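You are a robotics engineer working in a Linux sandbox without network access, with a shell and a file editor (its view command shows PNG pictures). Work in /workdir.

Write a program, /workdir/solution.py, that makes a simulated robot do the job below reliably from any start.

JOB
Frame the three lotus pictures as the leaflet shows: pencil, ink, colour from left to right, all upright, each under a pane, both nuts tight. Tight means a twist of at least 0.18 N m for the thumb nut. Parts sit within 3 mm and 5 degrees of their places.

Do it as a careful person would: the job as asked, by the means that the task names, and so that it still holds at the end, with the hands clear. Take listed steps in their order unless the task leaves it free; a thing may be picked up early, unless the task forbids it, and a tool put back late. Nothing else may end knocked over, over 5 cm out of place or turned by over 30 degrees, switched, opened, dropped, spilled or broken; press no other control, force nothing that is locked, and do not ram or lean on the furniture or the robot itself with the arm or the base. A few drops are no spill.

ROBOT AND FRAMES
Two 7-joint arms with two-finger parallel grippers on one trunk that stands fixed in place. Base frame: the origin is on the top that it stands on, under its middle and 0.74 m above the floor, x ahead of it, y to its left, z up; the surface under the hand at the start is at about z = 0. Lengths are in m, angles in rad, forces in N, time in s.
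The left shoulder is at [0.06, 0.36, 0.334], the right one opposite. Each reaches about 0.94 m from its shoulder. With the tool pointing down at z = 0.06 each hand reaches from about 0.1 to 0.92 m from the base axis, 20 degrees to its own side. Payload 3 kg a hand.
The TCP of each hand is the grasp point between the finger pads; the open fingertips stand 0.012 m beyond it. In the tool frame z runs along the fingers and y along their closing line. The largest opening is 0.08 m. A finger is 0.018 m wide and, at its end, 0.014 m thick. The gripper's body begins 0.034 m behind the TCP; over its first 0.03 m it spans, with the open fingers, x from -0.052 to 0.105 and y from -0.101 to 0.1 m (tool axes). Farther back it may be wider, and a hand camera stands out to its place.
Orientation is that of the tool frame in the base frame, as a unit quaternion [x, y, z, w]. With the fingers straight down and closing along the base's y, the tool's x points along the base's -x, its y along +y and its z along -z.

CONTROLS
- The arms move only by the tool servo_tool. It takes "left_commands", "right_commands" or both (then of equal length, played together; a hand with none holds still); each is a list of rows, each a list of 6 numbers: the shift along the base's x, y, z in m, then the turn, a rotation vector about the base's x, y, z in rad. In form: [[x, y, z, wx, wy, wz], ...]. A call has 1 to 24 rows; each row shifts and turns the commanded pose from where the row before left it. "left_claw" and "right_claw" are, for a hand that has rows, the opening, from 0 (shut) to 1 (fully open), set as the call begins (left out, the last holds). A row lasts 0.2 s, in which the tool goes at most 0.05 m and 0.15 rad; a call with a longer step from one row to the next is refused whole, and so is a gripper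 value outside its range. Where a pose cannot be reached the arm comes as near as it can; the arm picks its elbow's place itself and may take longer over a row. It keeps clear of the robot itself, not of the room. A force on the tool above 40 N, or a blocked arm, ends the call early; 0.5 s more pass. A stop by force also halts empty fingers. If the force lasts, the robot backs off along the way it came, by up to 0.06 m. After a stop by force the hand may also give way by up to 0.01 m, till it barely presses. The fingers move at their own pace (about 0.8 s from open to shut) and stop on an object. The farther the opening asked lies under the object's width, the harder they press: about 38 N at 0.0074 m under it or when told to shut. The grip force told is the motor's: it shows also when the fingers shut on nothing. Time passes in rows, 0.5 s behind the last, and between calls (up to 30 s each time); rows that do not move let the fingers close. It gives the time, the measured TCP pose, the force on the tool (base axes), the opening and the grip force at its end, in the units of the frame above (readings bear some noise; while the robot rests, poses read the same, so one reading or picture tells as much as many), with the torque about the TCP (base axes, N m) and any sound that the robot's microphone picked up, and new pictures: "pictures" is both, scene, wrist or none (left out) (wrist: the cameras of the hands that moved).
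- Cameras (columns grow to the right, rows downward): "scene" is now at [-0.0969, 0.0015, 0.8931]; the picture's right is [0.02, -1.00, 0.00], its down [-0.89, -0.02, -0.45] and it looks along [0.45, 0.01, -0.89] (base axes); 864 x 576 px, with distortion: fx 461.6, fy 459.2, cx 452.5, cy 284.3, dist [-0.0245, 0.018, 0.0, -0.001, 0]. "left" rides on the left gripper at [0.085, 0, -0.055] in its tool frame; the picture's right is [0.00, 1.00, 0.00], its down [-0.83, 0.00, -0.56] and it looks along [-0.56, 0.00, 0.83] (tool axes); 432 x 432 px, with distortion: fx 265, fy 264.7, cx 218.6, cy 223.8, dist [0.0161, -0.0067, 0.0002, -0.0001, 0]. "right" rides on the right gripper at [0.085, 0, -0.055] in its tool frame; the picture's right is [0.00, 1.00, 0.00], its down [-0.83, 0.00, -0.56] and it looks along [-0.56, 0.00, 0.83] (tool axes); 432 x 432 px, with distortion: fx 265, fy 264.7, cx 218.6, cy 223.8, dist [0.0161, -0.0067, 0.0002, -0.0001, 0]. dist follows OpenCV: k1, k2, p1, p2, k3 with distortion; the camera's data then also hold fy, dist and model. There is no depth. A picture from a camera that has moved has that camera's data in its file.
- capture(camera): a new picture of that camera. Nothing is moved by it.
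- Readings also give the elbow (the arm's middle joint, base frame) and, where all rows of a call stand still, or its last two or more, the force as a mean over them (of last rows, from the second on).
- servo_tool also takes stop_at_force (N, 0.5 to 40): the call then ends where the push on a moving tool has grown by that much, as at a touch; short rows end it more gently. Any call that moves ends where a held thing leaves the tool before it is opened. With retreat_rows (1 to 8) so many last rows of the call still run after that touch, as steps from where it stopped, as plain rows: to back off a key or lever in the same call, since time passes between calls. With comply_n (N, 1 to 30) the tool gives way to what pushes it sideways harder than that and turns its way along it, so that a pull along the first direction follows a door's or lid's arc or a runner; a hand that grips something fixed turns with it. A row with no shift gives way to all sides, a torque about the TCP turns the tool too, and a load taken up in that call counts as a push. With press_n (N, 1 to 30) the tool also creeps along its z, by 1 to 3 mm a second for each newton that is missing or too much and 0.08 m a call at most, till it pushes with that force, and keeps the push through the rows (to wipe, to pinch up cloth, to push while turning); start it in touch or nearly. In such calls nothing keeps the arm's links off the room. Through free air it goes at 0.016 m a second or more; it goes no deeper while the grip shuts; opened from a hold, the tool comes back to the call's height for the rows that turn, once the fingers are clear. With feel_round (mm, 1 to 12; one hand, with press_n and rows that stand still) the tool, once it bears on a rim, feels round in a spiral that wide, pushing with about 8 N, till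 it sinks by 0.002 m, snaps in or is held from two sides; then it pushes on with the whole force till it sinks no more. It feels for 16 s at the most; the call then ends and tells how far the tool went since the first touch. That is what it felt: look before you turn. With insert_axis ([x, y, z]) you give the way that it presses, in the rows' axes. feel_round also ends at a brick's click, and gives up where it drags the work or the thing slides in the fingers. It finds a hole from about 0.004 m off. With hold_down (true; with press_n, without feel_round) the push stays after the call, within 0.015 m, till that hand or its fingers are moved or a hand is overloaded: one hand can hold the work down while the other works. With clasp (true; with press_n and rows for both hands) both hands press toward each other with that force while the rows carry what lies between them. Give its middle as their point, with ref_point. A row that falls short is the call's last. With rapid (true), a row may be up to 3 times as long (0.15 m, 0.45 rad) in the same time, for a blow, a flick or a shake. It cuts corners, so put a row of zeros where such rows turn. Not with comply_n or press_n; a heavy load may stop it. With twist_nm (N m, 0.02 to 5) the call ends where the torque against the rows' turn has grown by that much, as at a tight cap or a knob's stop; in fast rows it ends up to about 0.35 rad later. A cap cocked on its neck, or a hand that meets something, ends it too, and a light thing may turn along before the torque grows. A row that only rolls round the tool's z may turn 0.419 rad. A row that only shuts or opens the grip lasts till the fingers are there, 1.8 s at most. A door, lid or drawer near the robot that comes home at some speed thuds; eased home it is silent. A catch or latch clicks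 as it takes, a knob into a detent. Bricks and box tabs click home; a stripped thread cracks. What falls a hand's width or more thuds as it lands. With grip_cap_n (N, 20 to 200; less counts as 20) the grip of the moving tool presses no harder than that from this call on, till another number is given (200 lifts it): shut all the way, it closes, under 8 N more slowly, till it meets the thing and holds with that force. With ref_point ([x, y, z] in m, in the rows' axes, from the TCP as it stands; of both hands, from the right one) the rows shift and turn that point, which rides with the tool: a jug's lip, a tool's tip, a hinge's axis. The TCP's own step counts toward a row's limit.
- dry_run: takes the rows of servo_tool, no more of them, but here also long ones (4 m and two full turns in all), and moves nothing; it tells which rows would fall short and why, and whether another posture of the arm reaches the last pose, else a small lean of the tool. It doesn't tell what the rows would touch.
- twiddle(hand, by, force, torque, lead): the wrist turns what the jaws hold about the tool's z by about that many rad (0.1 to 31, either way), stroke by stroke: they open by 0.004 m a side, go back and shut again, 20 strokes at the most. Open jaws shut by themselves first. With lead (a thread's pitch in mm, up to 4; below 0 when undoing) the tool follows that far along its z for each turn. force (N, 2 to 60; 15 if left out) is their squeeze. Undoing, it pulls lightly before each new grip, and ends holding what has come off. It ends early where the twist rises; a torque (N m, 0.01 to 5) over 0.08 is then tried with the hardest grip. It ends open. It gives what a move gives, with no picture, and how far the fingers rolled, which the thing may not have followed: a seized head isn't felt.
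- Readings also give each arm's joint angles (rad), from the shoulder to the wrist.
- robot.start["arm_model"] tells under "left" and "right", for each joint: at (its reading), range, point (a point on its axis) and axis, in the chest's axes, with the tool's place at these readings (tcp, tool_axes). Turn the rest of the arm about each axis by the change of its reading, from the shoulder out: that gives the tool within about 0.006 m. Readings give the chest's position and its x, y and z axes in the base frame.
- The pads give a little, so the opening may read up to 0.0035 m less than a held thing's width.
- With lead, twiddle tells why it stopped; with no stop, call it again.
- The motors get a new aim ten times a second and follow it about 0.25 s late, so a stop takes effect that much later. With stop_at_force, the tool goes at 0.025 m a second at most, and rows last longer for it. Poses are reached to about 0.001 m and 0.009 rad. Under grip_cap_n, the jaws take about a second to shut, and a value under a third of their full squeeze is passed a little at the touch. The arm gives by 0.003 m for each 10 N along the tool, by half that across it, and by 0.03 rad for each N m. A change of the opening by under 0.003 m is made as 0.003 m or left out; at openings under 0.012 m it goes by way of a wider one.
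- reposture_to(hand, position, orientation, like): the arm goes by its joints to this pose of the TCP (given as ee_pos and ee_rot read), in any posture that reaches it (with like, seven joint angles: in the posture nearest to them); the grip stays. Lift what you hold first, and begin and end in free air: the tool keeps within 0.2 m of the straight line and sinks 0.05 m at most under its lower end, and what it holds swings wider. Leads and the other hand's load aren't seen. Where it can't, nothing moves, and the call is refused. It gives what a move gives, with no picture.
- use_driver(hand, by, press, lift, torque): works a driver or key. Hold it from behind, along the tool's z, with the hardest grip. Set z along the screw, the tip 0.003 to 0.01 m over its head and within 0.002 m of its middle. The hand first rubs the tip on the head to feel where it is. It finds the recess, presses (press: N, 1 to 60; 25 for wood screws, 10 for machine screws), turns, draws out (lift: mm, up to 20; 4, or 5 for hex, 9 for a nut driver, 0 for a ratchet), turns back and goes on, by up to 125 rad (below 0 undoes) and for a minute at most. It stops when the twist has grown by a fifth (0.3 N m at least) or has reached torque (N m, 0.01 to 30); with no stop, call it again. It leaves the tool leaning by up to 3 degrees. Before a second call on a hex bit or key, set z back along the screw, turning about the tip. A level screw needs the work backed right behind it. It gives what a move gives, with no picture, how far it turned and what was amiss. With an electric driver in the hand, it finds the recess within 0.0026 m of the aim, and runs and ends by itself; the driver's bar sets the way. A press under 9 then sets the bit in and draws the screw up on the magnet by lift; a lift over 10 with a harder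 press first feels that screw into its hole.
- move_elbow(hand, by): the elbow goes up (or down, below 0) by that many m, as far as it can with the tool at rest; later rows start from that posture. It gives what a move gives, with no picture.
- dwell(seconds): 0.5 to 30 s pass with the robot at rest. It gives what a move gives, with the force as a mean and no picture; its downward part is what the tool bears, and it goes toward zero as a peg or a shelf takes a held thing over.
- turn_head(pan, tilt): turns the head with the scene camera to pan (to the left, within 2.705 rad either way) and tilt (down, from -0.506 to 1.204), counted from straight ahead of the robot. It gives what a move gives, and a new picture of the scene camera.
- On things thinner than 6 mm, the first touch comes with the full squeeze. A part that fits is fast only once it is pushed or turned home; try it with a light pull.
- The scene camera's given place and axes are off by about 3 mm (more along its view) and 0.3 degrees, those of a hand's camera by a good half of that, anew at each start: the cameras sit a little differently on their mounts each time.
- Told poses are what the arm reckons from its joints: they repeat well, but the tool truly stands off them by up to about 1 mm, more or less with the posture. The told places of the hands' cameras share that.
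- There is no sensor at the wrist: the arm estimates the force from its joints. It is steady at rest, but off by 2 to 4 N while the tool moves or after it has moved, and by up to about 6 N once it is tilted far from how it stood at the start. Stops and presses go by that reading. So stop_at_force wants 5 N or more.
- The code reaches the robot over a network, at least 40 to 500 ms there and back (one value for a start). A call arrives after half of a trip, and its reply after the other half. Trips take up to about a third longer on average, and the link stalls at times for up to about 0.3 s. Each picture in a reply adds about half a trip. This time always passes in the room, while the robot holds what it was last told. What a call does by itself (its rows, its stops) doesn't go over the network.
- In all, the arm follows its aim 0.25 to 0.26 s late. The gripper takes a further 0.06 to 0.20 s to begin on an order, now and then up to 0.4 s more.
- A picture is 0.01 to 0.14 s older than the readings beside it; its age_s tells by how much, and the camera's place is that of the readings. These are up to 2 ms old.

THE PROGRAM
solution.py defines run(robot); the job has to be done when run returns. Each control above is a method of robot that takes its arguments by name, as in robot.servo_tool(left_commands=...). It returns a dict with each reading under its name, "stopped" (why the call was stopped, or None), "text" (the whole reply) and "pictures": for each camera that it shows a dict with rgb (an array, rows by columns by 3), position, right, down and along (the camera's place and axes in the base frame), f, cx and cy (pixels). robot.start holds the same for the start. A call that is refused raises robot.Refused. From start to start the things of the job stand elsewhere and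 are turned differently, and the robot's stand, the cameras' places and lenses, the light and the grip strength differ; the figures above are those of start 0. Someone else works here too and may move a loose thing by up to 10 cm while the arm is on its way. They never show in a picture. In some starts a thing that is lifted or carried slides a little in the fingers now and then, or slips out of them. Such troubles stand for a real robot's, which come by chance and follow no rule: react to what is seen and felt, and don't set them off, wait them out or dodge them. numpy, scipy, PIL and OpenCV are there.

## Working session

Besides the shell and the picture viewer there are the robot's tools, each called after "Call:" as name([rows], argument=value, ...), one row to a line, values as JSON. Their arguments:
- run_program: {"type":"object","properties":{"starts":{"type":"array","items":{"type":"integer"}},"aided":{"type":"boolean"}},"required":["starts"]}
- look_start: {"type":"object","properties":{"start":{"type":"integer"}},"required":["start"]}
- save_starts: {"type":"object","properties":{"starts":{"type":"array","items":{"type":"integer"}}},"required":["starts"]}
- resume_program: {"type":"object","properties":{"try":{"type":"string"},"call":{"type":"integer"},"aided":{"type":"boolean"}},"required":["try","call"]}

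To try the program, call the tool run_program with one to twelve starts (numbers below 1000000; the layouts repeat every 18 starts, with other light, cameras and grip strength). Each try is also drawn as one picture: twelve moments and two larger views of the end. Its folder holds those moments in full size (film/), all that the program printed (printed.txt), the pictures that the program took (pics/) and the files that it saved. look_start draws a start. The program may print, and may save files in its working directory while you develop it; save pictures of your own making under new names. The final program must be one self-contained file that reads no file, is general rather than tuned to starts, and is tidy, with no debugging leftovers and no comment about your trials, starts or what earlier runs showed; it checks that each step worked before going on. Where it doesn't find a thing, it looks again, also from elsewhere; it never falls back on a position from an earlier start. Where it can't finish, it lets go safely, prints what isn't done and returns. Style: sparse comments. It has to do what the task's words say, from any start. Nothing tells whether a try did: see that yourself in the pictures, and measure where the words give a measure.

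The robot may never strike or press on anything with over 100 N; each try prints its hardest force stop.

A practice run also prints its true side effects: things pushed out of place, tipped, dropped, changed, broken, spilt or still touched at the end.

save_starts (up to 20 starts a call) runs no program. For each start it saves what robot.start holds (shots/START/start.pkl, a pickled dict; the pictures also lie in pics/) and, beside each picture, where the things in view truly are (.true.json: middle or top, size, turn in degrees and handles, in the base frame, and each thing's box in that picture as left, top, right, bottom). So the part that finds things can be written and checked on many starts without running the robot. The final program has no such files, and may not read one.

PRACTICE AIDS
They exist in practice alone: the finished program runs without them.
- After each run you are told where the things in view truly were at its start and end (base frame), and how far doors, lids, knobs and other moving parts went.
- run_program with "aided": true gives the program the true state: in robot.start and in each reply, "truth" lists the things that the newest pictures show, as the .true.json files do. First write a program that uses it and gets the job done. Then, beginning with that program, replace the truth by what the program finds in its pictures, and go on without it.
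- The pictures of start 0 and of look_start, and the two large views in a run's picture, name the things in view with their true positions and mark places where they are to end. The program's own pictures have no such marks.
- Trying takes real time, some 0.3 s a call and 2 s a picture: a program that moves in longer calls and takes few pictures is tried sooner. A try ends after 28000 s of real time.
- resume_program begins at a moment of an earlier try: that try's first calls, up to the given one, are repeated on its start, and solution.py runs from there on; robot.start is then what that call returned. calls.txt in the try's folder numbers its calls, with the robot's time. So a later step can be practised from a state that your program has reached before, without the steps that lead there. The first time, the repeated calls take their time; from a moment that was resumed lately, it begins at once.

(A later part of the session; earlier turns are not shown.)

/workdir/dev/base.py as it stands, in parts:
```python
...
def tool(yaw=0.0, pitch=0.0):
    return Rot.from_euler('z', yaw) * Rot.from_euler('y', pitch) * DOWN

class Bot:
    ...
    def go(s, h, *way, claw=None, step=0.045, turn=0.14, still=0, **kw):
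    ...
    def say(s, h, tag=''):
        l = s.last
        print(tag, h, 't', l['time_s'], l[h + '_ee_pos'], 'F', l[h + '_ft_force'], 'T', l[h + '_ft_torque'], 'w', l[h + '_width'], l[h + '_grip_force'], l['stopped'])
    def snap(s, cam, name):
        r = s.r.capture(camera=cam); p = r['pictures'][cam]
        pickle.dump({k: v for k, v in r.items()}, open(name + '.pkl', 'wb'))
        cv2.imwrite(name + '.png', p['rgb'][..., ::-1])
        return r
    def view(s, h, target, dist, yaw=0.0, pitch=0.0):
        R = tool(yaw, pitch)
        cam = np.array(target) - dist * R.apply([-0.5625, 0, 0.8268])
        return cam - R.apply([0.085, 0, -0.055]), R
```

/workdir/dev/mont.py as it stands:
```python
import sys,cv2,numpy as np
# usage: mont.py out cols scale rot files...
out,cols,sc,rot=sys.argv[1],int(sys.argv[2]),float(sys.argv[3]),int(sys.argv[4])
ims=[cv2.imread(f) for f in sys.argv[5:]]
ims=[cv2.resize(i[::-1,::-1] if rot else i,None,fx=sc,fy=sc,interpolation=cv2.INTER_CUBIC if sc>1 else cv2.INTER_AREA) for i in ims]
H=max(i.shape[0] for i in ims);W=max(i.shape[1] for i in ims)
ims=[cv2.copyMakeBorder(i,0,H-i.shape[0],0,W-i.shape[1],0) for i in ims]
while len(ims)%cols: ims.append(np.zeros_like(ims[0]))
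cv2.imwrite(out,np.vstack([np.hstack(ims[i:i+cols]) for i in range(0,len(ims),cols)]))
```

View /workdir/pics/a.png

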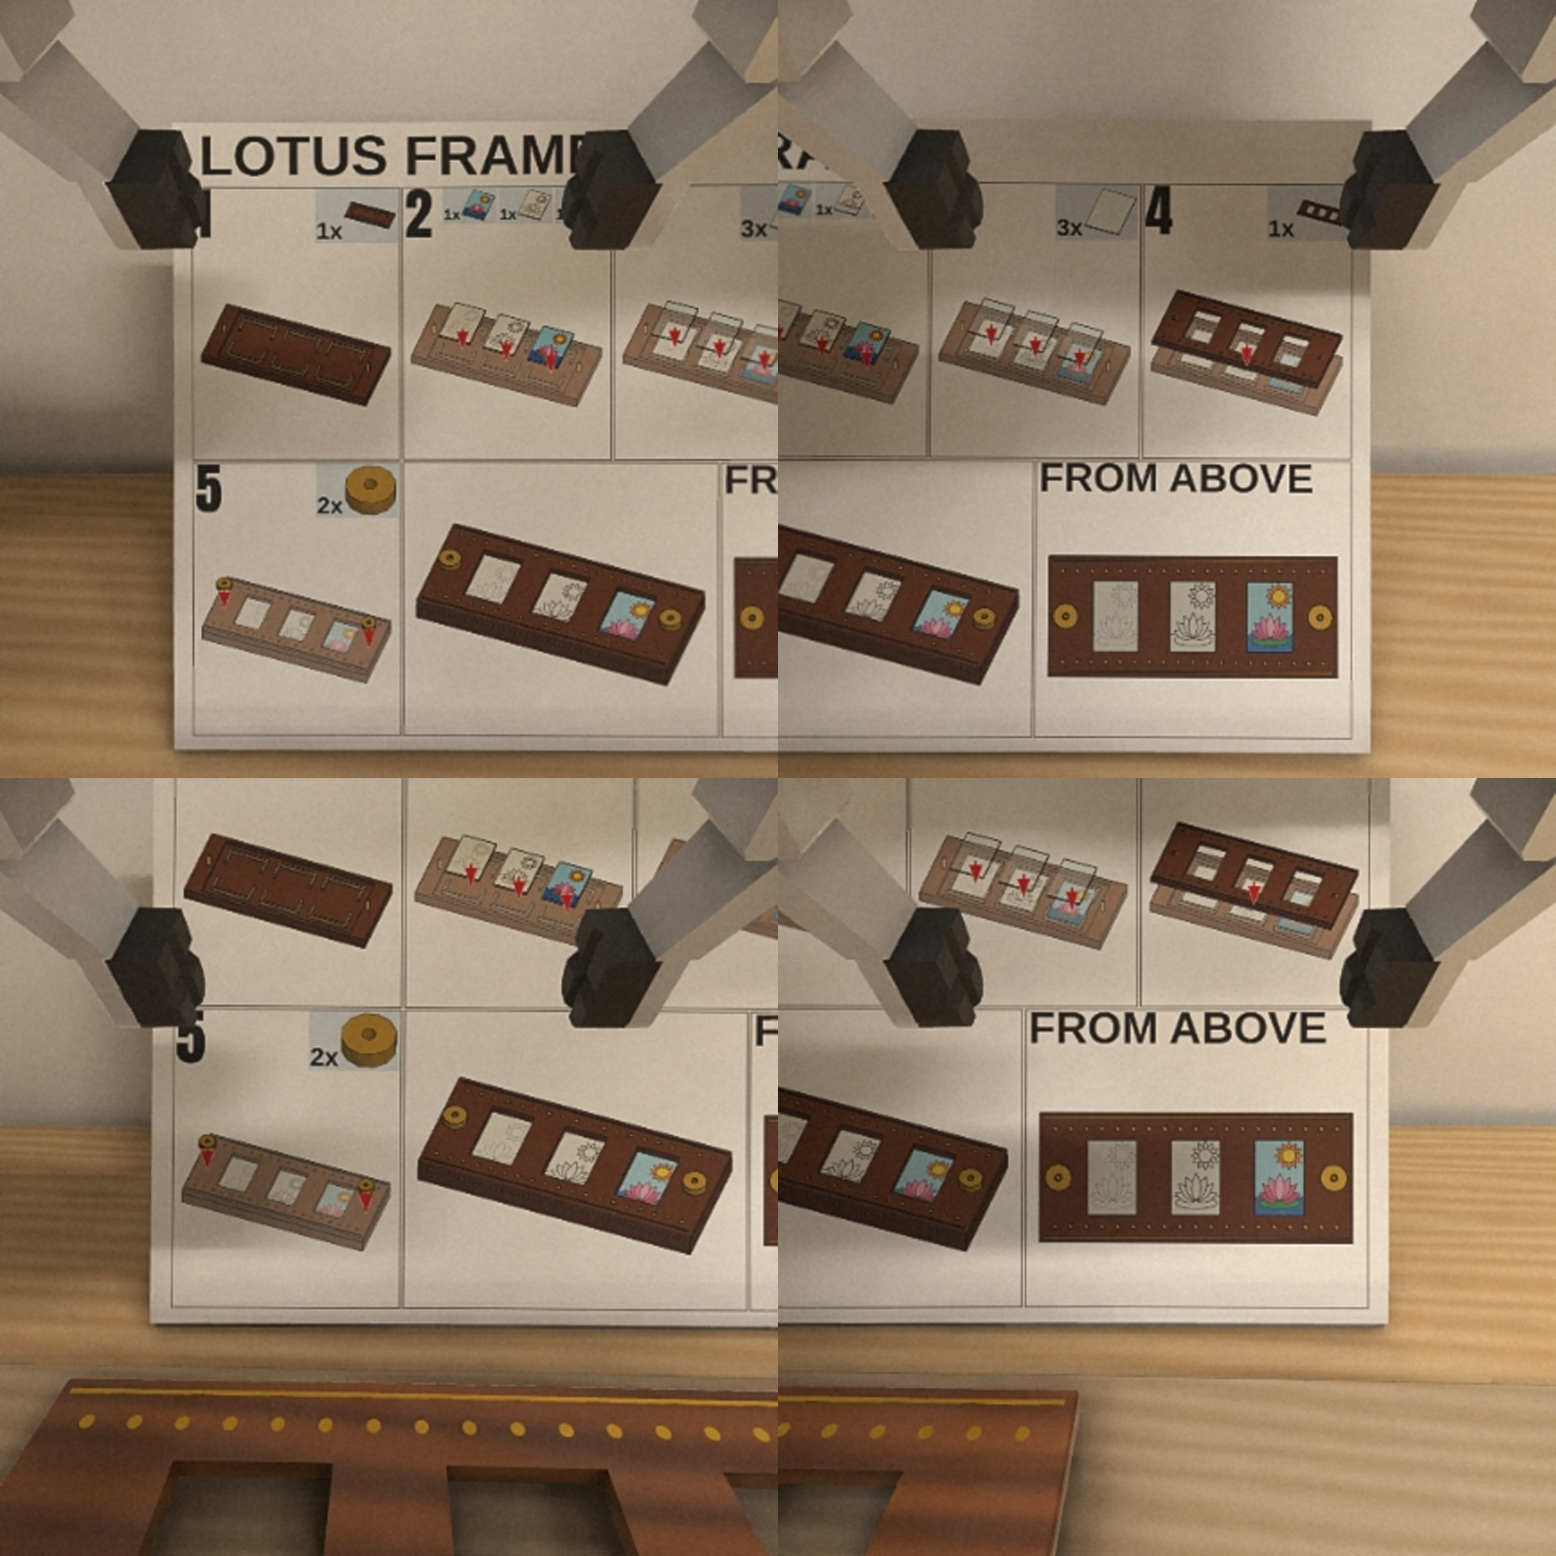

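View /workdir/pics/b.png

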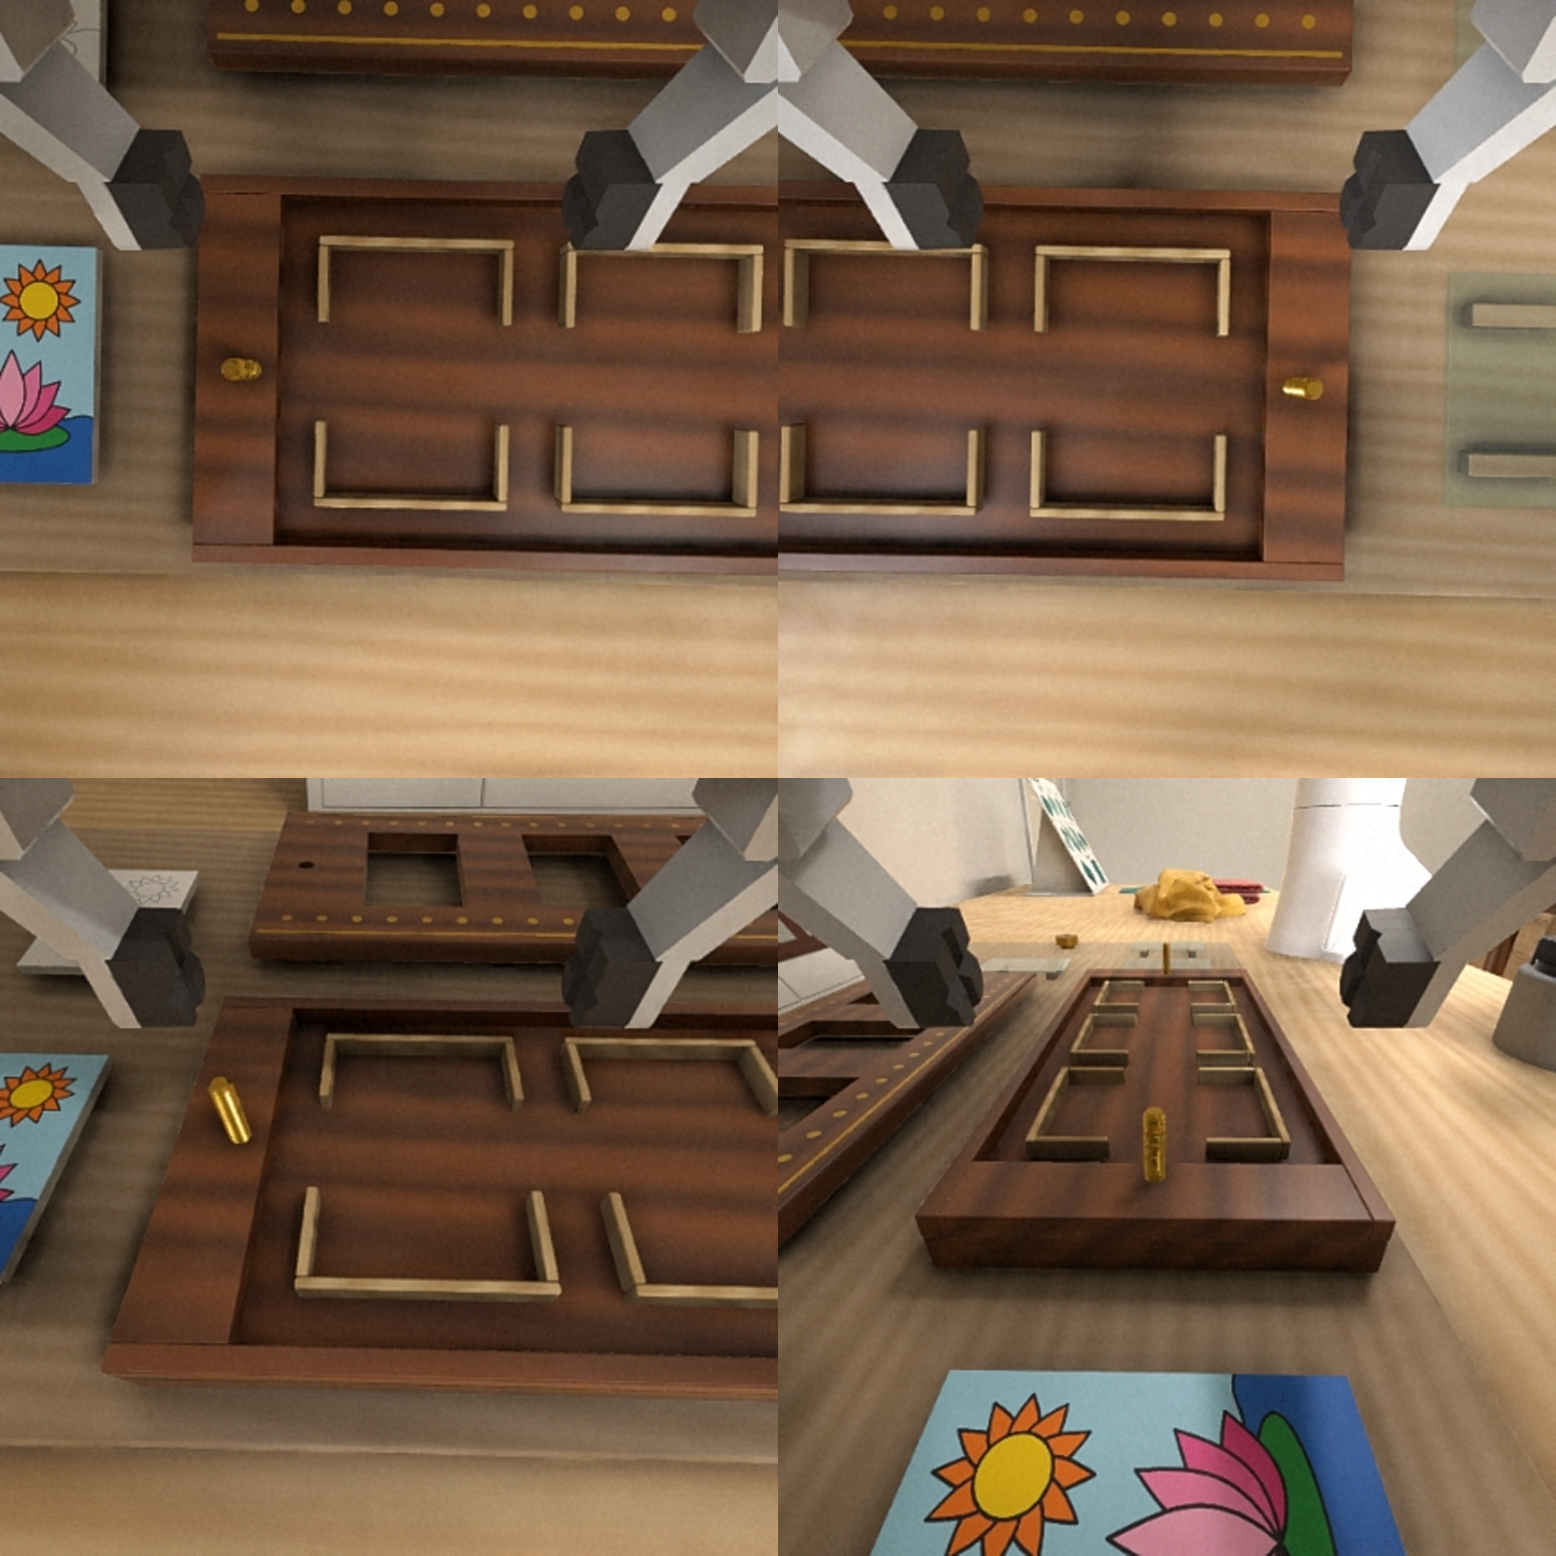

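```bash
cd /workdir/runs/002_start2; python3 ../../dev/mont.py ../../pics/a.png 3 1.3 1 front?.png pencil.png ink.png nut?.png pane?.png; head -c 2200 printed.txt | tail -c 700; cat calls.txt | head -5
```

```text
 [0.42, 0.193, 0.265], 'yaw': -90.0, 'tilt': 0, 'foot_top_z': [0.0, 0.265]}, {'name': 'framing board', 'centre': [0.343, 0.033, 0.008], 'size': [0.8, 0.32, 0.015], 'yaw': -91.0, 'tilt': 0, 'foot_top_z': [0.0, 0.015]}]
 left t 1.4 [0.3503, 0.2005, 0.2991] F [1.9, 0.5, -1.1] T [0.04, 0.09, 0.03] w 0.08 0.0 None
 left t 3.1 [0.5199, 0.0718, 0.2617] F [1.0, -0.7, -0.4] T [-0.14, 0.2, 0.22] w 0.08 0.0 None
 left t 5.1 [0.5193, -0.1464, 0.2595] F [1.0, -0.2, 0.0] T [-0.1, 0.31, 0.11] w 0.08 0.0 None
 left t 7.3 [0.4841, 0.0736, 0.1602] F [0.9, -1.4, 1.0] T [0.11, 0.15, 0.23] w 0.08 0.0 None
 left t 9.3 [0.483, -0.1477, 0.1604] F [1.8, -0.8, 0.1] T [-0.03, 0.31, 0.19] w 0.08 0.1 None
 left t 11.7 [1 1.4 s servo_tool
2 3.1 s servo_tool
3 3.2 s capture
4 5.1 s servo_tool
5 5.2 s capture
```

View /workdir/pics/a.png

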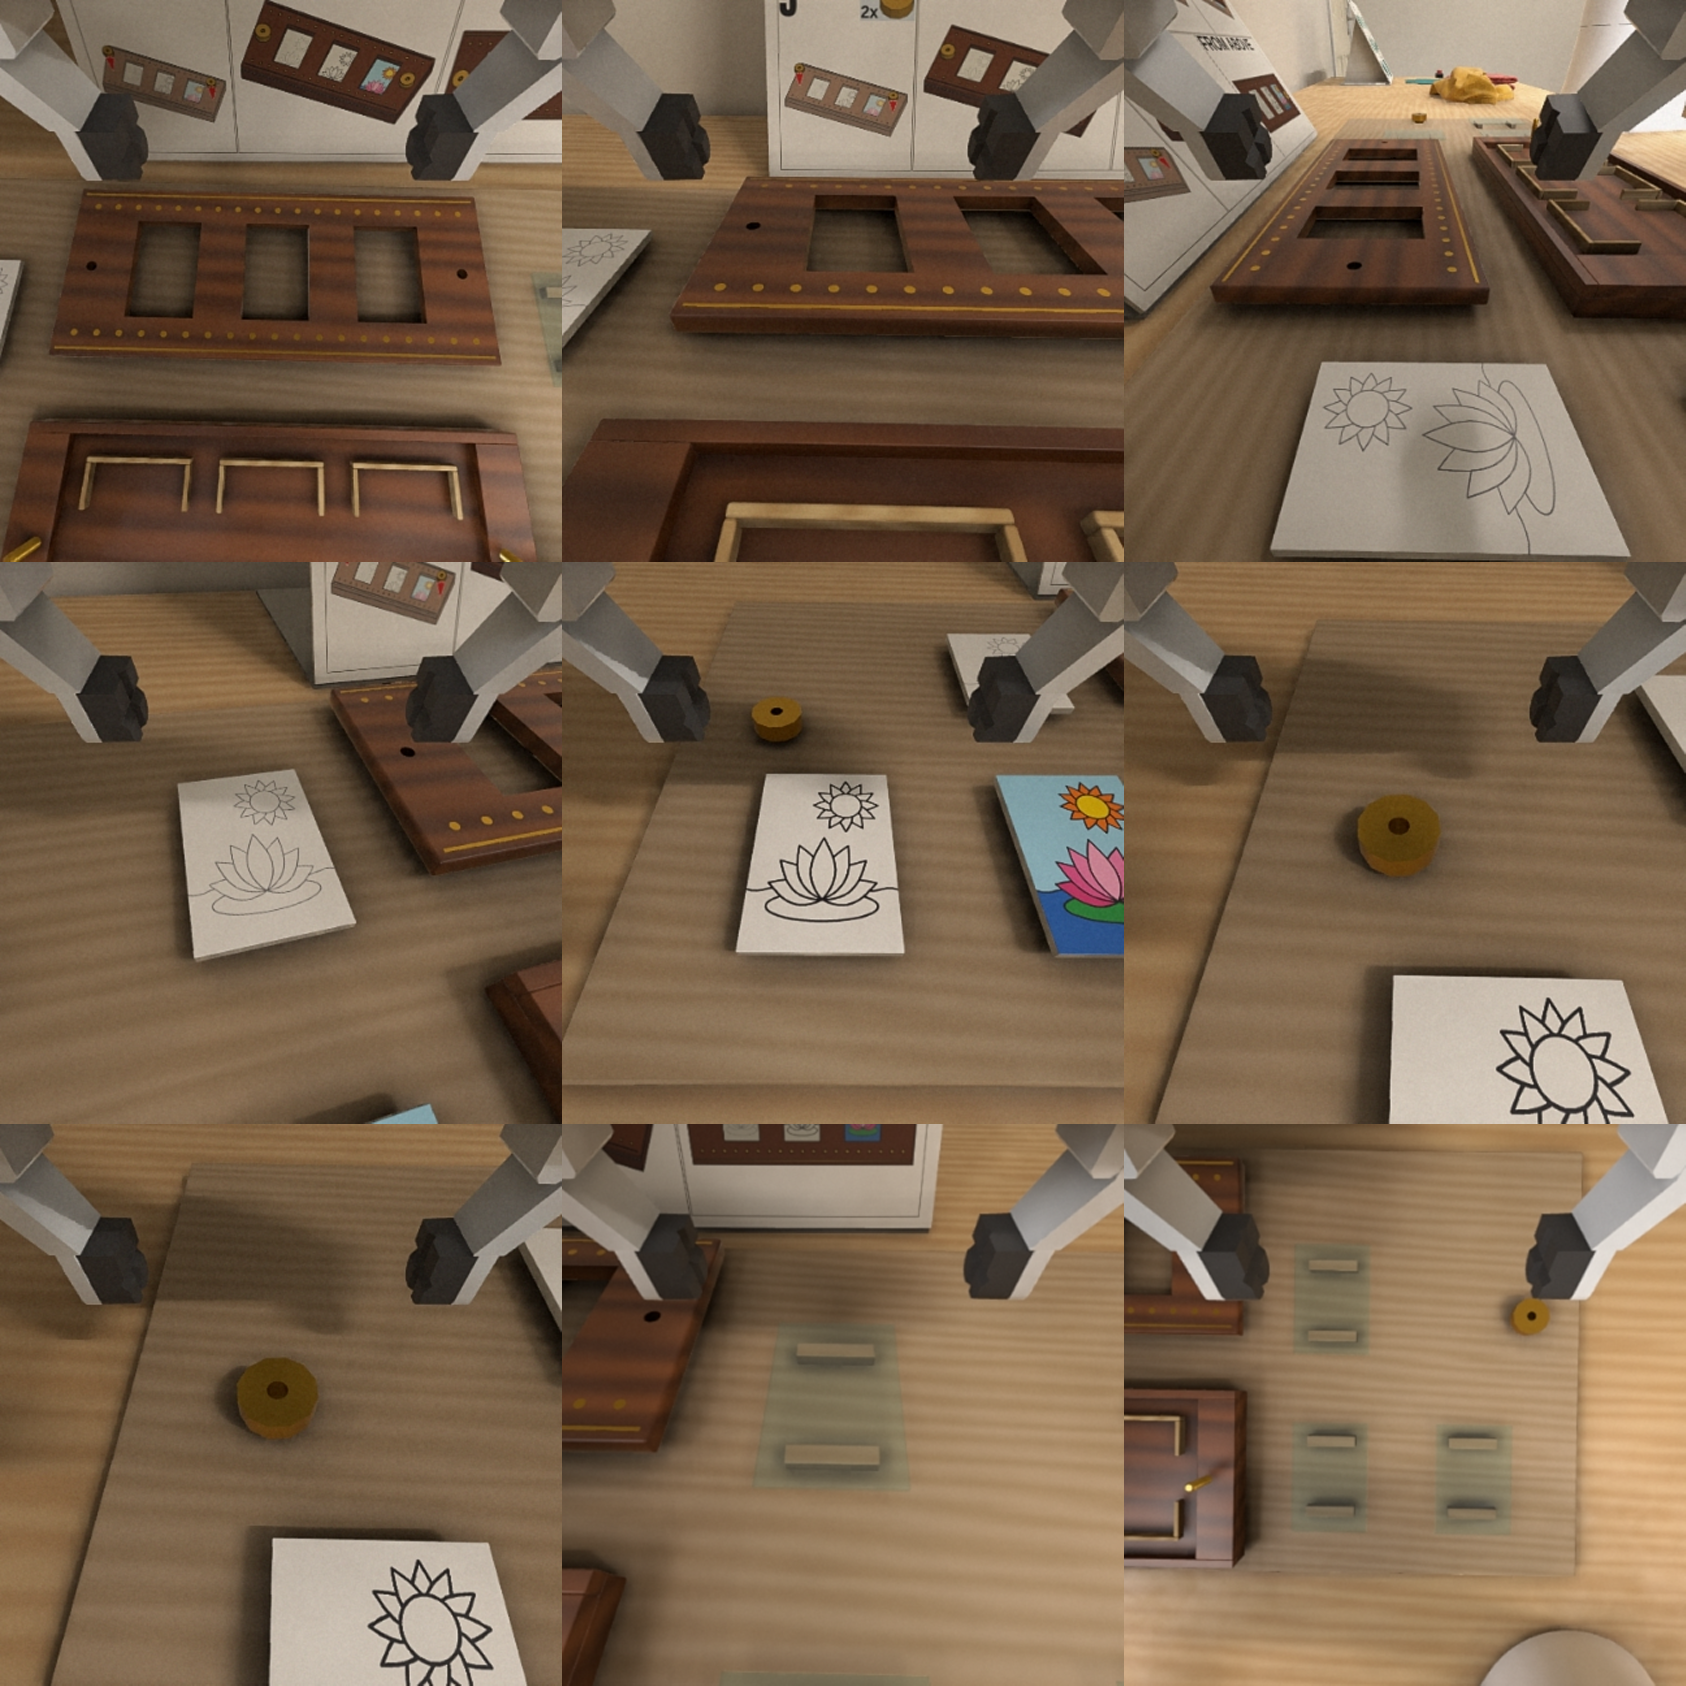

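View /workdir/runs/002_start2/film.png

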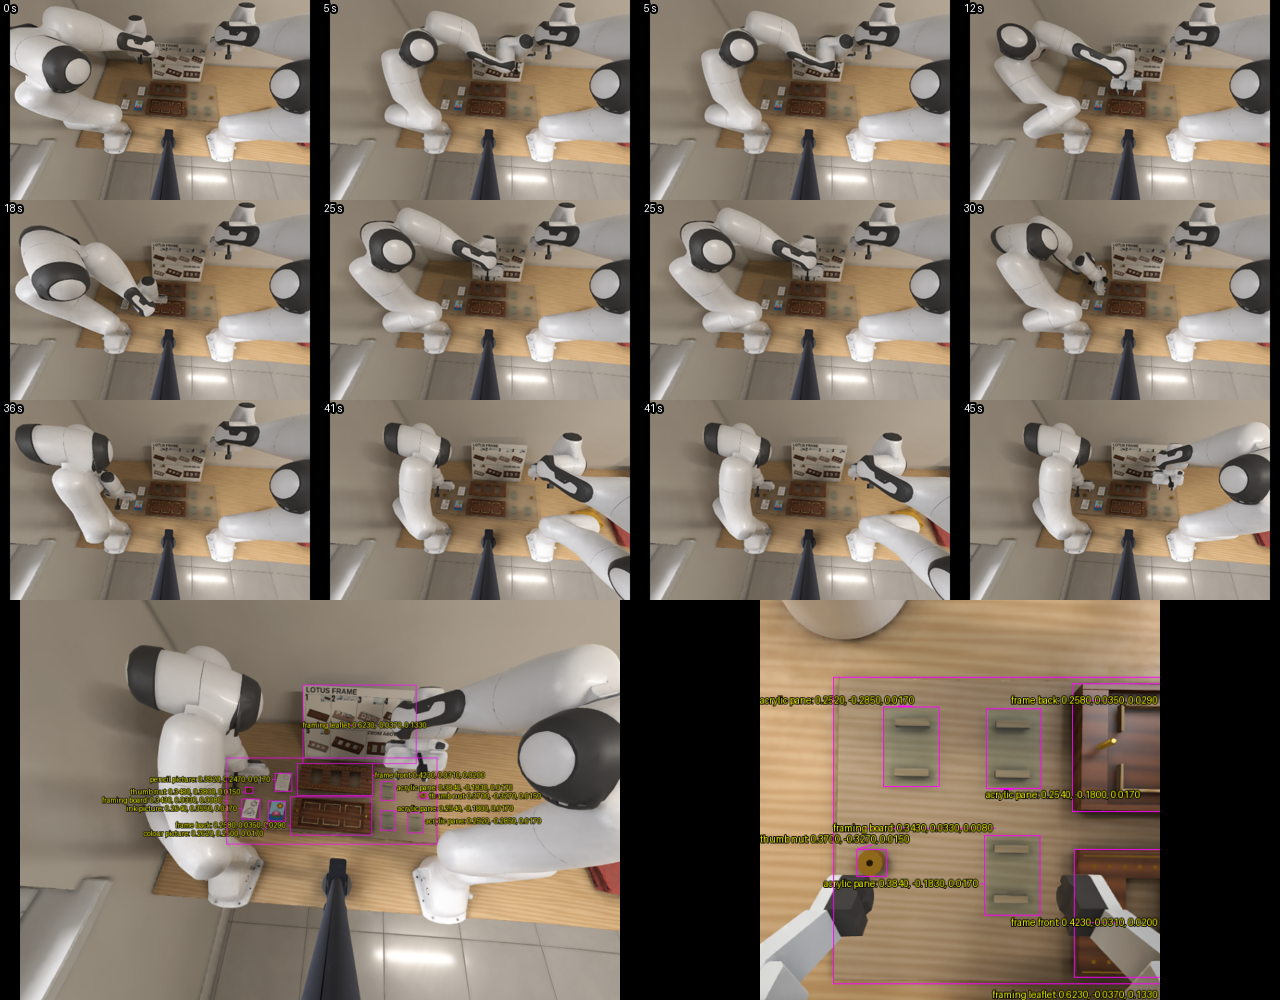

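```bash
cd /workdir; cat > dev/geo.py <<'EOF'
import numpy as np, cv2, pickle
class Cam:
    def __init__(s,p):
        s.rgb=p['rgb']; s.pos=np.array(p['position'],float)
        R=np.array([p['right'],p['down'],p['along']],float).T
        u,_,v=np.linalg.svd(R); s.R=u@v
        s.K=np.array([[p['f'],0,p['cx']],[0,p.get('fy',p['f']),p['cy']],[0,0,1]]); s.d=np.array(p.get('dist',[0]*5),float)
    def proj(s,P):
        q=(np.asarray(P,float)-s.pos)@s.R; x=q[...,0]/q[...,2]; y=q[...,1]/q[...,2]; r=x*x+y*y
        k1,k2,p1,p2,k3=s.d; g=1+k1*r+k2*r*r+k3*r**3
        return np.stack([s.K[0,0]*(x*g+2*p1*x*y+p2*(r+2*x*x))+s.K[0,2], s.K[1,1]*(y*g+p1*(r+2*y*y)+2*p2*x*y)+s.K[1,2]],-1)
    def ray(s,uv):
        n=cv2.undistortPoints(np.array(uv,float).reshape(-1,1,2),s.K,s.d).reshape(-1,2)
        return np.c_[n,np.ones(len(n))]@s.R.T
    def hit(s,uv,z):
        r=s.ray(uv); return s.pos+r*((z-s.pos[2])/r[:,2:])
    def rect(s,c,yaw,z,hx,hy,res):
        a=np.arange(hx,-hx-1e-9,-res)[:,None]; b=np.arange(hy,-hy-1e-9,-res)[None]
        P=np.stack(np.broadcast_arrays(c[0]+a*np.cos(yaw)-b*np.sin(yaw),c[1]+a*np.sin(yaw)+b*np.cos(yaw),z),-1)
        return cv2.remap(s.rgb,s.proj(P).astype(np.float32),None,cv2.INTER_CUBIC)
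def load(f,cam=None):
    r=pickle.load(open(f,'rb')); p=r['pictures']; return Cam(p[cam] if cam else list(p.values())[0])
def grid(im,hx,hy,res,step=0.01):
    im=im.copy()
    for a in np.arange(-round(hx/step),round(hx/step)+1)*step:
        r=int(round((hx-a)/res)); cv2.line(im,(0,r),(12,r),(0,255,0),1); cv2.putText(im,'%d'%round(a*1e3),(14,r+4),0,0.35,(0,255,0))
        for b in np.arange(-round(hy/step),round(hy/step)+1)*step:
            c=int(round((hy-b)/res)); cv2.circle(im,(c,r),1,(0,255,255),-1); cv2.putText(im,'%d'%round(b*1e3),(c-8,10),0,0.35,(0,255,0))
    return im
EOF
cd dev; python3 -c "
from geo import *
d='../runs/002_start2/'
y=np.radians(-1.1)
a=grid(load(d+'back1.pkl').rect((0.258,0.035),y,0.024,0.07,0.16,0.0002),0.07,0.16,0.0002)
b=grid(load(d+'front0.pkl').rect((0.423,0.031),y,0.025,0.07,0.16,0.0002),0.07,0.16,0.0002)
cv2.imwrite('../pics/a.png',np.vstack([a,b])[...,::-1])
"
```

```text
(no output)
```

View /workdir/pics/a.png

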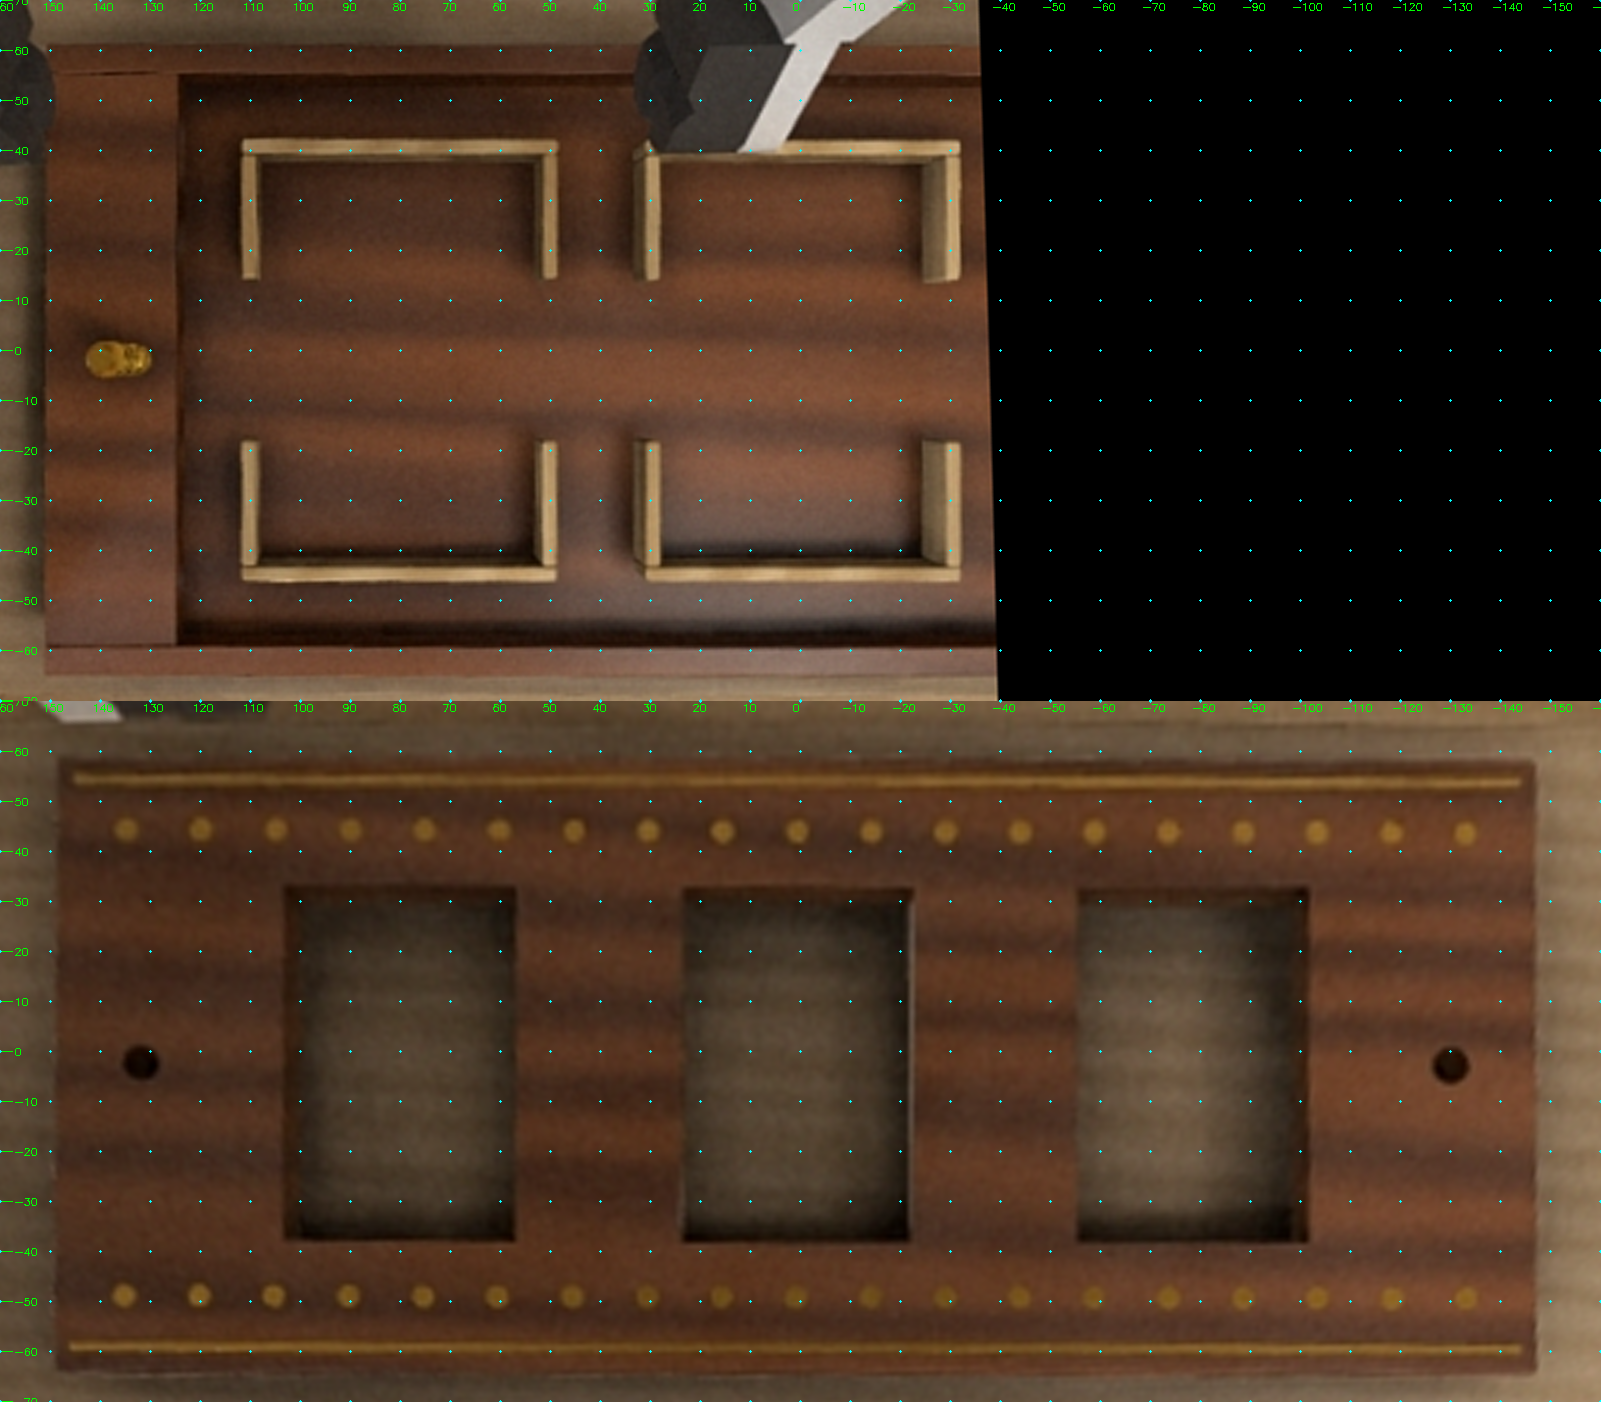

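Call:
look_start(start=7)

```text
time_s: 0.0
left_ee_pos: [0.5523, 0.1948, 0.252]
left_ee_rot: [0.0, 1.0, -0.001, 0.0]
left_ft_force: [0.0, 0.0, 0.0]
left_ft_torque: [0.0, 0.0, 0.0]
left_width: 0.0802
left_grip_force: 0.1
left_joint angles: [0.243, 0.016, 0.08, 2.272, 0.0, 0.853, 0.323]
left_elbow: [0.1431, 0.3331, 0.649]
right_ee_pos: [0.6357, -0.2126, 0.2775]
right_ee_rot: [0.0, 1.0, -0.001, 0.0]
right_ft_force: [0.0, 0.0, 0.0]
right_ft_torque: [0.0, 0.0, 0.0]
right_width: 0.0802
right_grip_force: 0.1
right_joint angles: [0.155, 0.192, 0.099, 1.967, -0.024, 0.984, 0.267]
right_elbow: [0.1981, -0.3299, 0.6288]
chest position: [0.0001, -0.0, 0.334]
chest axes: [[1.0, 0.0, 0.0], [0.0, 1.0, 0.0], [0.0, 0.0, 1.0]]
head pan, tilt: [0.19, 1.164]
pictures: runs/003_start7/pics/000_scene.png, runs/003_start7/pics/000_right.png, runs/003_start7/pics/000_left.png
```

View /workdir/runs/003_start7/pics/000_scene.png

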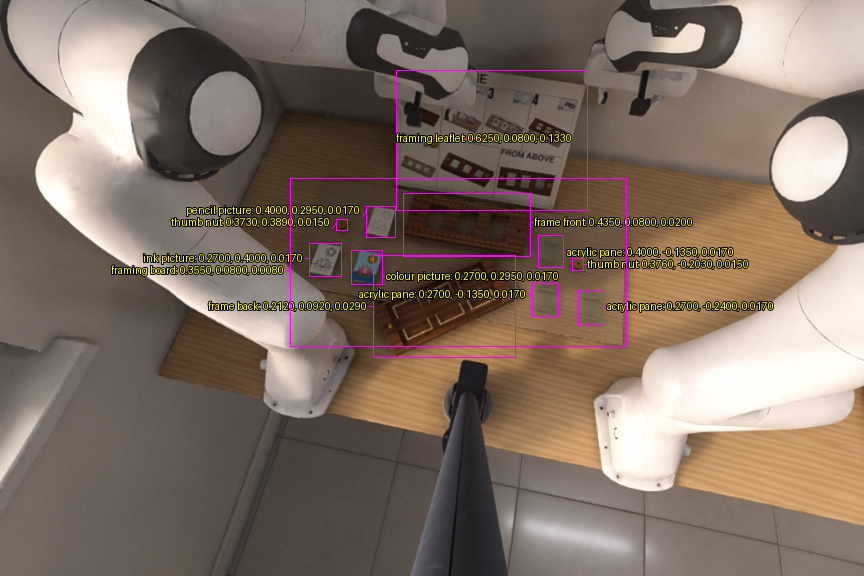

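```bash
cd /workdir/dev; cat > kin.py <<'EOF'
import numpy as np
from scipy.spatial.transform import Rotation as Rot
import cv2
def rot(v): return cv2.Rodrigues(np.asarray(v,float))[0]
def rotvec(R): return Rot.from_matrix(R).as_rotvec()
class Kin:
    def __init__(s, m, chest):
        s.at=np.array(m['at']); s.lo,s.hi=np.array(m['range']).T
        s.pt=np.array(m['point'])+chest; s.ax=np.array(m['axis']); s.ax/=np.linalg.norm(s.ax,axis=1)[:,None]
        s.tcp=np.array(m['tcp'])+chest; s.T=np.array(m['tool_axes']).T
    def fk(s,q):
        R=np.eye(3); t=np.zeros(3); P=[];A=[]
        for p,a,d in zip(s.pt,s.ax,q-s.at):
            P.append(R@p+t);A.append(R@a)
            S=rot(a*d); t=t+R@(p-S@p); R=R@S
        return R@s.tcp+t,R@s.T,np.array(P),np.array(A)
    def ik(s,p,R,q,n=80):
        q=np.array(q,float)
        for i in range(n):
            x,Q,P,A=s.fk(q)
            e=np.r_[p-x,0.3*rotvec(R@Q.T)]
            J=np.vstack([np.cross(A,x-P).T,0.3*A.T])
            g=np.maximum(0,0.35-(q-s.lo))-np.maximum(0,0.35-(s.hi-q)); g[2]-=0.05*q[2]; g[4]-=0.02*q[4]
            W=np.linalg.solve(J@J.T+1e-5*np.eye(6),J).T
            d=W@e+3*(g-W@(J@g))
            q=q+d*min(1,0.3/np.abs(d).max())
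        return q,np.linalg.norm(e),np.minimum(q-s.lo,s.hi-q).min(),P
if __name__=='__main__':
    import pickle
    from base import tool
    np.set_printoptions(precision=2,suppress=True)
    st=pickle.load(open('../shots/0/start.pkl','rb'))
    k=Kin(st['arm_model']['left'],np.array(st['chest position']))
    for p in [(0.222,0.353),(0.27,0.4),(0.227,0.248),(0.4,0.245),(0.23,0.16),(0.23,0),(0.23,-0.2),(0.309,0.343),(0.33,0.36),(0.25,0.22),(0.32,-0.36)]:
        for pitch in (0,0.3,0.5):
            q,e,m,P=k.ik(np.r_[p,0.022],tool(0,pitch).as_matrix(),[0,0,0,2.5,0,0.7,0])
            print(p,pitch,q,'err %.4f margin %.2f'%(e,m),P[3])
EOF
python3 kin.py
```

```text
(0.222, 0.353) 0 [ 0.04  0.32 -0.    3.3  -0.   -0.48  0.04] err 0.0001 margin -0.26 [0.24 0.35 0.61]
(0.222, 0.353) 0.3 [ 0.96  0.19 -0.56  3.11  0.98  0.26 -0.6 ] err 0.0001 margin -0.07 [0.17 0.28 0.63]
(0.222, 0.353) 0.5 [ 0.08  0.15 -0.03  3.06  0.06  0.43 -0.02] err 0.0000 margin -0.03 [0.19 0.35 0.63]
(0.27, 0.4) 0 [-0.14  0.25 -0.06  3.19 -0.05 -0.29 -0.15] err 0.0001 margin -0.15 [0.21 0.39 0.62]
(0.27, 0.4) 0.3 [-0.57  0.17  0.26  3.02 -0.51  0.28  0.2 ] err 0.0000 margin 0.01 [0.18 0.41 0.63]
(0.27, 0.4) 0.5 [-0.21  0.2   0.04  2.92 -0.18  0.53  0.  ] err 0.0000 margin 0.12 [0.2  0.39 0.63]
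(0.227, 0.248) 0 [ 0.56  0.26  0.04  3.22  0.03 -0.33  0.57] err 0.0001 margin -0.18 [0.19 0.27 0.62]
(0.227, 0.248) 0.3 [ 0.97  0.17 -0.23  3.03  0.95  0.29 -0.21] err 0.0000 margin 0.01 [0.15 0.26 0.63]
(0.227, 0.248) 0.5 [ 0.67  0.18 -0.11  2.96  0.59  0.51 -0.04] err 0.0000 margin 0.08 [0.17 0.28 0.63]
(0.4, 0.245) 0 [ 0.29  0.31  0.01  2.8  -0.1   0.04  0.4 ] err 0.0000 margin 0.24 [0.23 0.31 0.61]
(0.4, 0.245) 0.3 [0.26 0.33 0.05 2.62 0.16 0.48 0.16] err 0.0000 margin 0.41 [0.23 0.31 0.61]
(0.4, 0.245) 0.5 [0.24 0.39 0.04 2.48 0.17 0.76 0.13] err 0.0000 margin 0.55 [0.25 0.31 0.59]
(0.23, 0.16) 0 [ 0.54  0.35  0.61  2.87  1.47 -0.2  -0.34] err 0.0001 margin 0.17 [0.18 0.23 0.61]
(0.23, 0.16) 0.3 [ 1.01  0.21 -0.09  2.89  0.87  0.34  0.06] err 0.0000 margin 0.14 [0.14 0.24 0.63]
(0.23, 0.16) 0.5 [ 0.78  0.24 -0.    2.82  0.68  0.56  0.11] err 0.0000 margin 0.22 [0.17 0.25 0.62]
(0.23, 0) 0 [ 1.12  0.35  0.01  2.68 -0.02  0.11  1.15] err 0.0000 margin 0.36 [0.14 0.19 0.6 ]
(0.23, 0) 0.3 [0.9  0.37 0.19 2.57 0.52 0.4  0.58] err 0.0000 margin 0.47 [0.17 0.2  0.6 ]
(0.23, 0) 0.5 [0.86 0.41 0.16 2.47 0.63 0.64 0.43] err 0.0000 margin 0.56 [0.18 0.2  0.59]
(0.23, -0.2) 0 [ 1.27  0.64  0.    2.05 -0.01  0.45  1.28] err 0.0000 margin 0.80 [0.14 0.12 0.54]
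(0.23, -0.2) 0.3 [1.09 0.68 0.14 1.96 0.32 0.65 0.93] err 0.0000 margin 1.05 [0.17 0.12 0.53]
(0.23, -0.2) 0.5 [1.01 0.73 0.17 1.87 0.47 0.82 0.78] err 0.0000 margin 1.00 [0.19 0.12 0.52]
(0.309, 0.343) 0 [ 0.    0.24  0.1   3.1   0.13 -0.19 -0.02] err 0.0000 margin -0.06 [0.21 0.35 0.62]
(0.309, 0.343) 0.3 [ 0.12  0.19 -0.03  2.94  0.1   0.31 -0.02] err 0.0000 margin 0.09 [0.2  0.35 0.63]
(0.309, 0.343) 0.5 [ 0.06  0.24 -0.    2.81  0.05  0.59  0.01] err 0.0000 margin 0.22 [0.22 0.35 0.62]
(0.33, 0.36) 0 [ 0.    0.24 -0.01  3.04 -0.01 -0.15  0.01] err 0.0000 margin -0.01 [0.22 0.36 0.62]
(0.33, 0.36) 0.3 [-0.    0.21  0.    2.88 -0.    0.35  0.  ] err 0.0000 margin 0.15 [0.21 0.36 0.63]
(0.33, 0.36) 0.5 [-0.    0.27  0.    2.75  0.    0.62 -0.  ] err 0.0000 margin 0.29 [0.22 0.36 0.62]
(0.25, 0.22) 0 [ 0.06  0.38  0.82  3.02  1.1  -0.31 -0.24] err 0.0001 margin 0.02 [0.23 0.29 0.61]
(0.25, 0.22) 0.3 [ 0.89  0.19 -0.17  2.96  0.8   0.32 -0.07] err 0.0000 margin 0.08 [0.16 0.26 0.63]
(0.25, 0.22) 0.5 [ 0.62  0.22 -0.05  2.87  0.54  0.55  0.04] err 0.0000 margin 0.17 [0.18 0.28 0.62]
(0.32, -0.36) 0 [ 1.22  1.13  0.    1.09 -0.    0.93  1.22] err 0.0000 margin 0.60 [0.17 0.06 0.39]
(0.32, -0.36) 0.3 [1.12 1.27 0.09 0.81 0.21 1.19 1.06] err 0.0000 margin 0.46 [0.2  0.06 0.35]
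(0.32, -0.36) 0.5 [1.05 1.36 0.18 0.68 0.27 1.35 1.02] err 0.0090 margin 0.37 [0.2  0.07 0.27]
```

```bash
cd /workdir; cat dev/base.py > solution.py; cat >> solution.py <<'EOF'

def run(robot):
    b = Bot(robot)
    T = {}
    for t in robot.start['truth']:
        T.setdefault(t['name'], []).append(t)
    c = lambda n, i=0: np.array(T[n][i]['centre'])
    B = c('frame back'); B[2] = 0.02
    F = c('frame front')
    for h, s in (('left', 1), ('right', -1)):
        b.go(h, ([0.4, s*0.36, 0.33], None))
    b.snap('scene', 'scene0')
    for h, s in (('left', 1), ('right', -1)):
        i = 0
        for P, d, yaw, pitch in [(B, 0.25, 0, 0.5), (B, 0.17, 0, 0.5), (B + [0, 0.08, 0], 0.14, 0, 0.5), (B + [0, -0.08, 0], 0.14, 0, 0.5), (B, 0.17, 0, 0), (B, 0.17, -0.8, 0), (B, 0.17, -1.57, 0), (B, 0.17, -2.3, 0), (B, 0.17, -3.1, 0), (B, 0.19, -1.57, 0.5),
                                 (F, 0.17, -1.57, 0), (F, 0.17, -0.8, 0), (F, 0.17, 0, 0), (F - [0.03, 0, 0], 0.17, 0, 0.4)]:
            b.go(h, b.view(h, P, d, s * yaw, pitch), still=1); b.snap(h, f'{h}{i:02d}'); i += 1
            print('    ', b.last[h + '_joint angles'])
        P = c('pencil picture') + [0.065, 0.05, 0] if s > 0 else c('acrylic pane') + [0.065, -0.0, 0]
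        for pitch in (0, 0.3, 0.5, 0.7):
            b.go(h, (np.r_[P[:2], 0.04], tool(0, pitch)))
            b.go(h, (np.r_[P[:2], 0.015], None), step=0.002, stop_at_force=7)
            if pitch == 0: print(b.last['text'])
            b.go(h, (np.r_[P[:2], 0.04], None))
        print('small steps')
        for d in ([0.0003, 0, 0], [0.0003, 0, 0], [-0.0003, 0, 0], [-0.0003, 0, 0], [0, 0.0003, 0], [0, -0.0003, 0], [0, 0, -0.0003], [0, 0, -0.0003], [0, 0, 0], [0, 0, 0]):
            b.last = robot.servo_tool(**{h + '_commands': [d + [0, 0, 0]]}); b.say(h, str(d))
        P = c('pencil picture') if s > 0 else c('acrylic pane')
        R = tool(np.radians(T['pencil picture'][0]['yaw'] + 90), 0.5)
        g = np.r_[P[0] - 0.002, P[1], 0.0145] - R.apply([-0.009, 0, 0.012])
        b.go(h, (g + [0, 0, 0.03], R), still=1); b.snap(h, h + '_hover')
        b.go(h, (g, R), step=0.01); b.snap(h, h + '_at')
        b.go(h, claw=0.0, still=7, grip_cap_n=20); b.snap(h, h + '_shut')
        print(b.last['text'])
        b.go(h, (g + [0, 0, 0.05], R), step=0.015); b.snap(h, h + '_up')
        b.go(h, (np.r_[B[0], B[1] + 0.08, g[2] + 0.05], R), step=0.03)
        b.go(h, (np.r_[B[0] - 0.004, B[1] + 0.08, g[2] + 0.012], R), step=0.015); b.snap(h, h + '_over')
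        b.go(h, (np.r_[B[0] - 0.004, B[1] + 0.08, g[2] - 0.002], R), step=0.0015, stop_at_force=6); b.snap(h, h + '_down')
        b.go(h, claw=0.062 / 0.08, still=4); b.snap(h, h + '_open')
        b.go(h, (np.r_[B[0], B[1] + 0.08, g[2] + 0.05], R), step=0.015); b.snap(h, h + '_after')
        b.go(h, ([0.4, s*0.36, 0.33], tool()))
EOF
```

```text
(no output)
```

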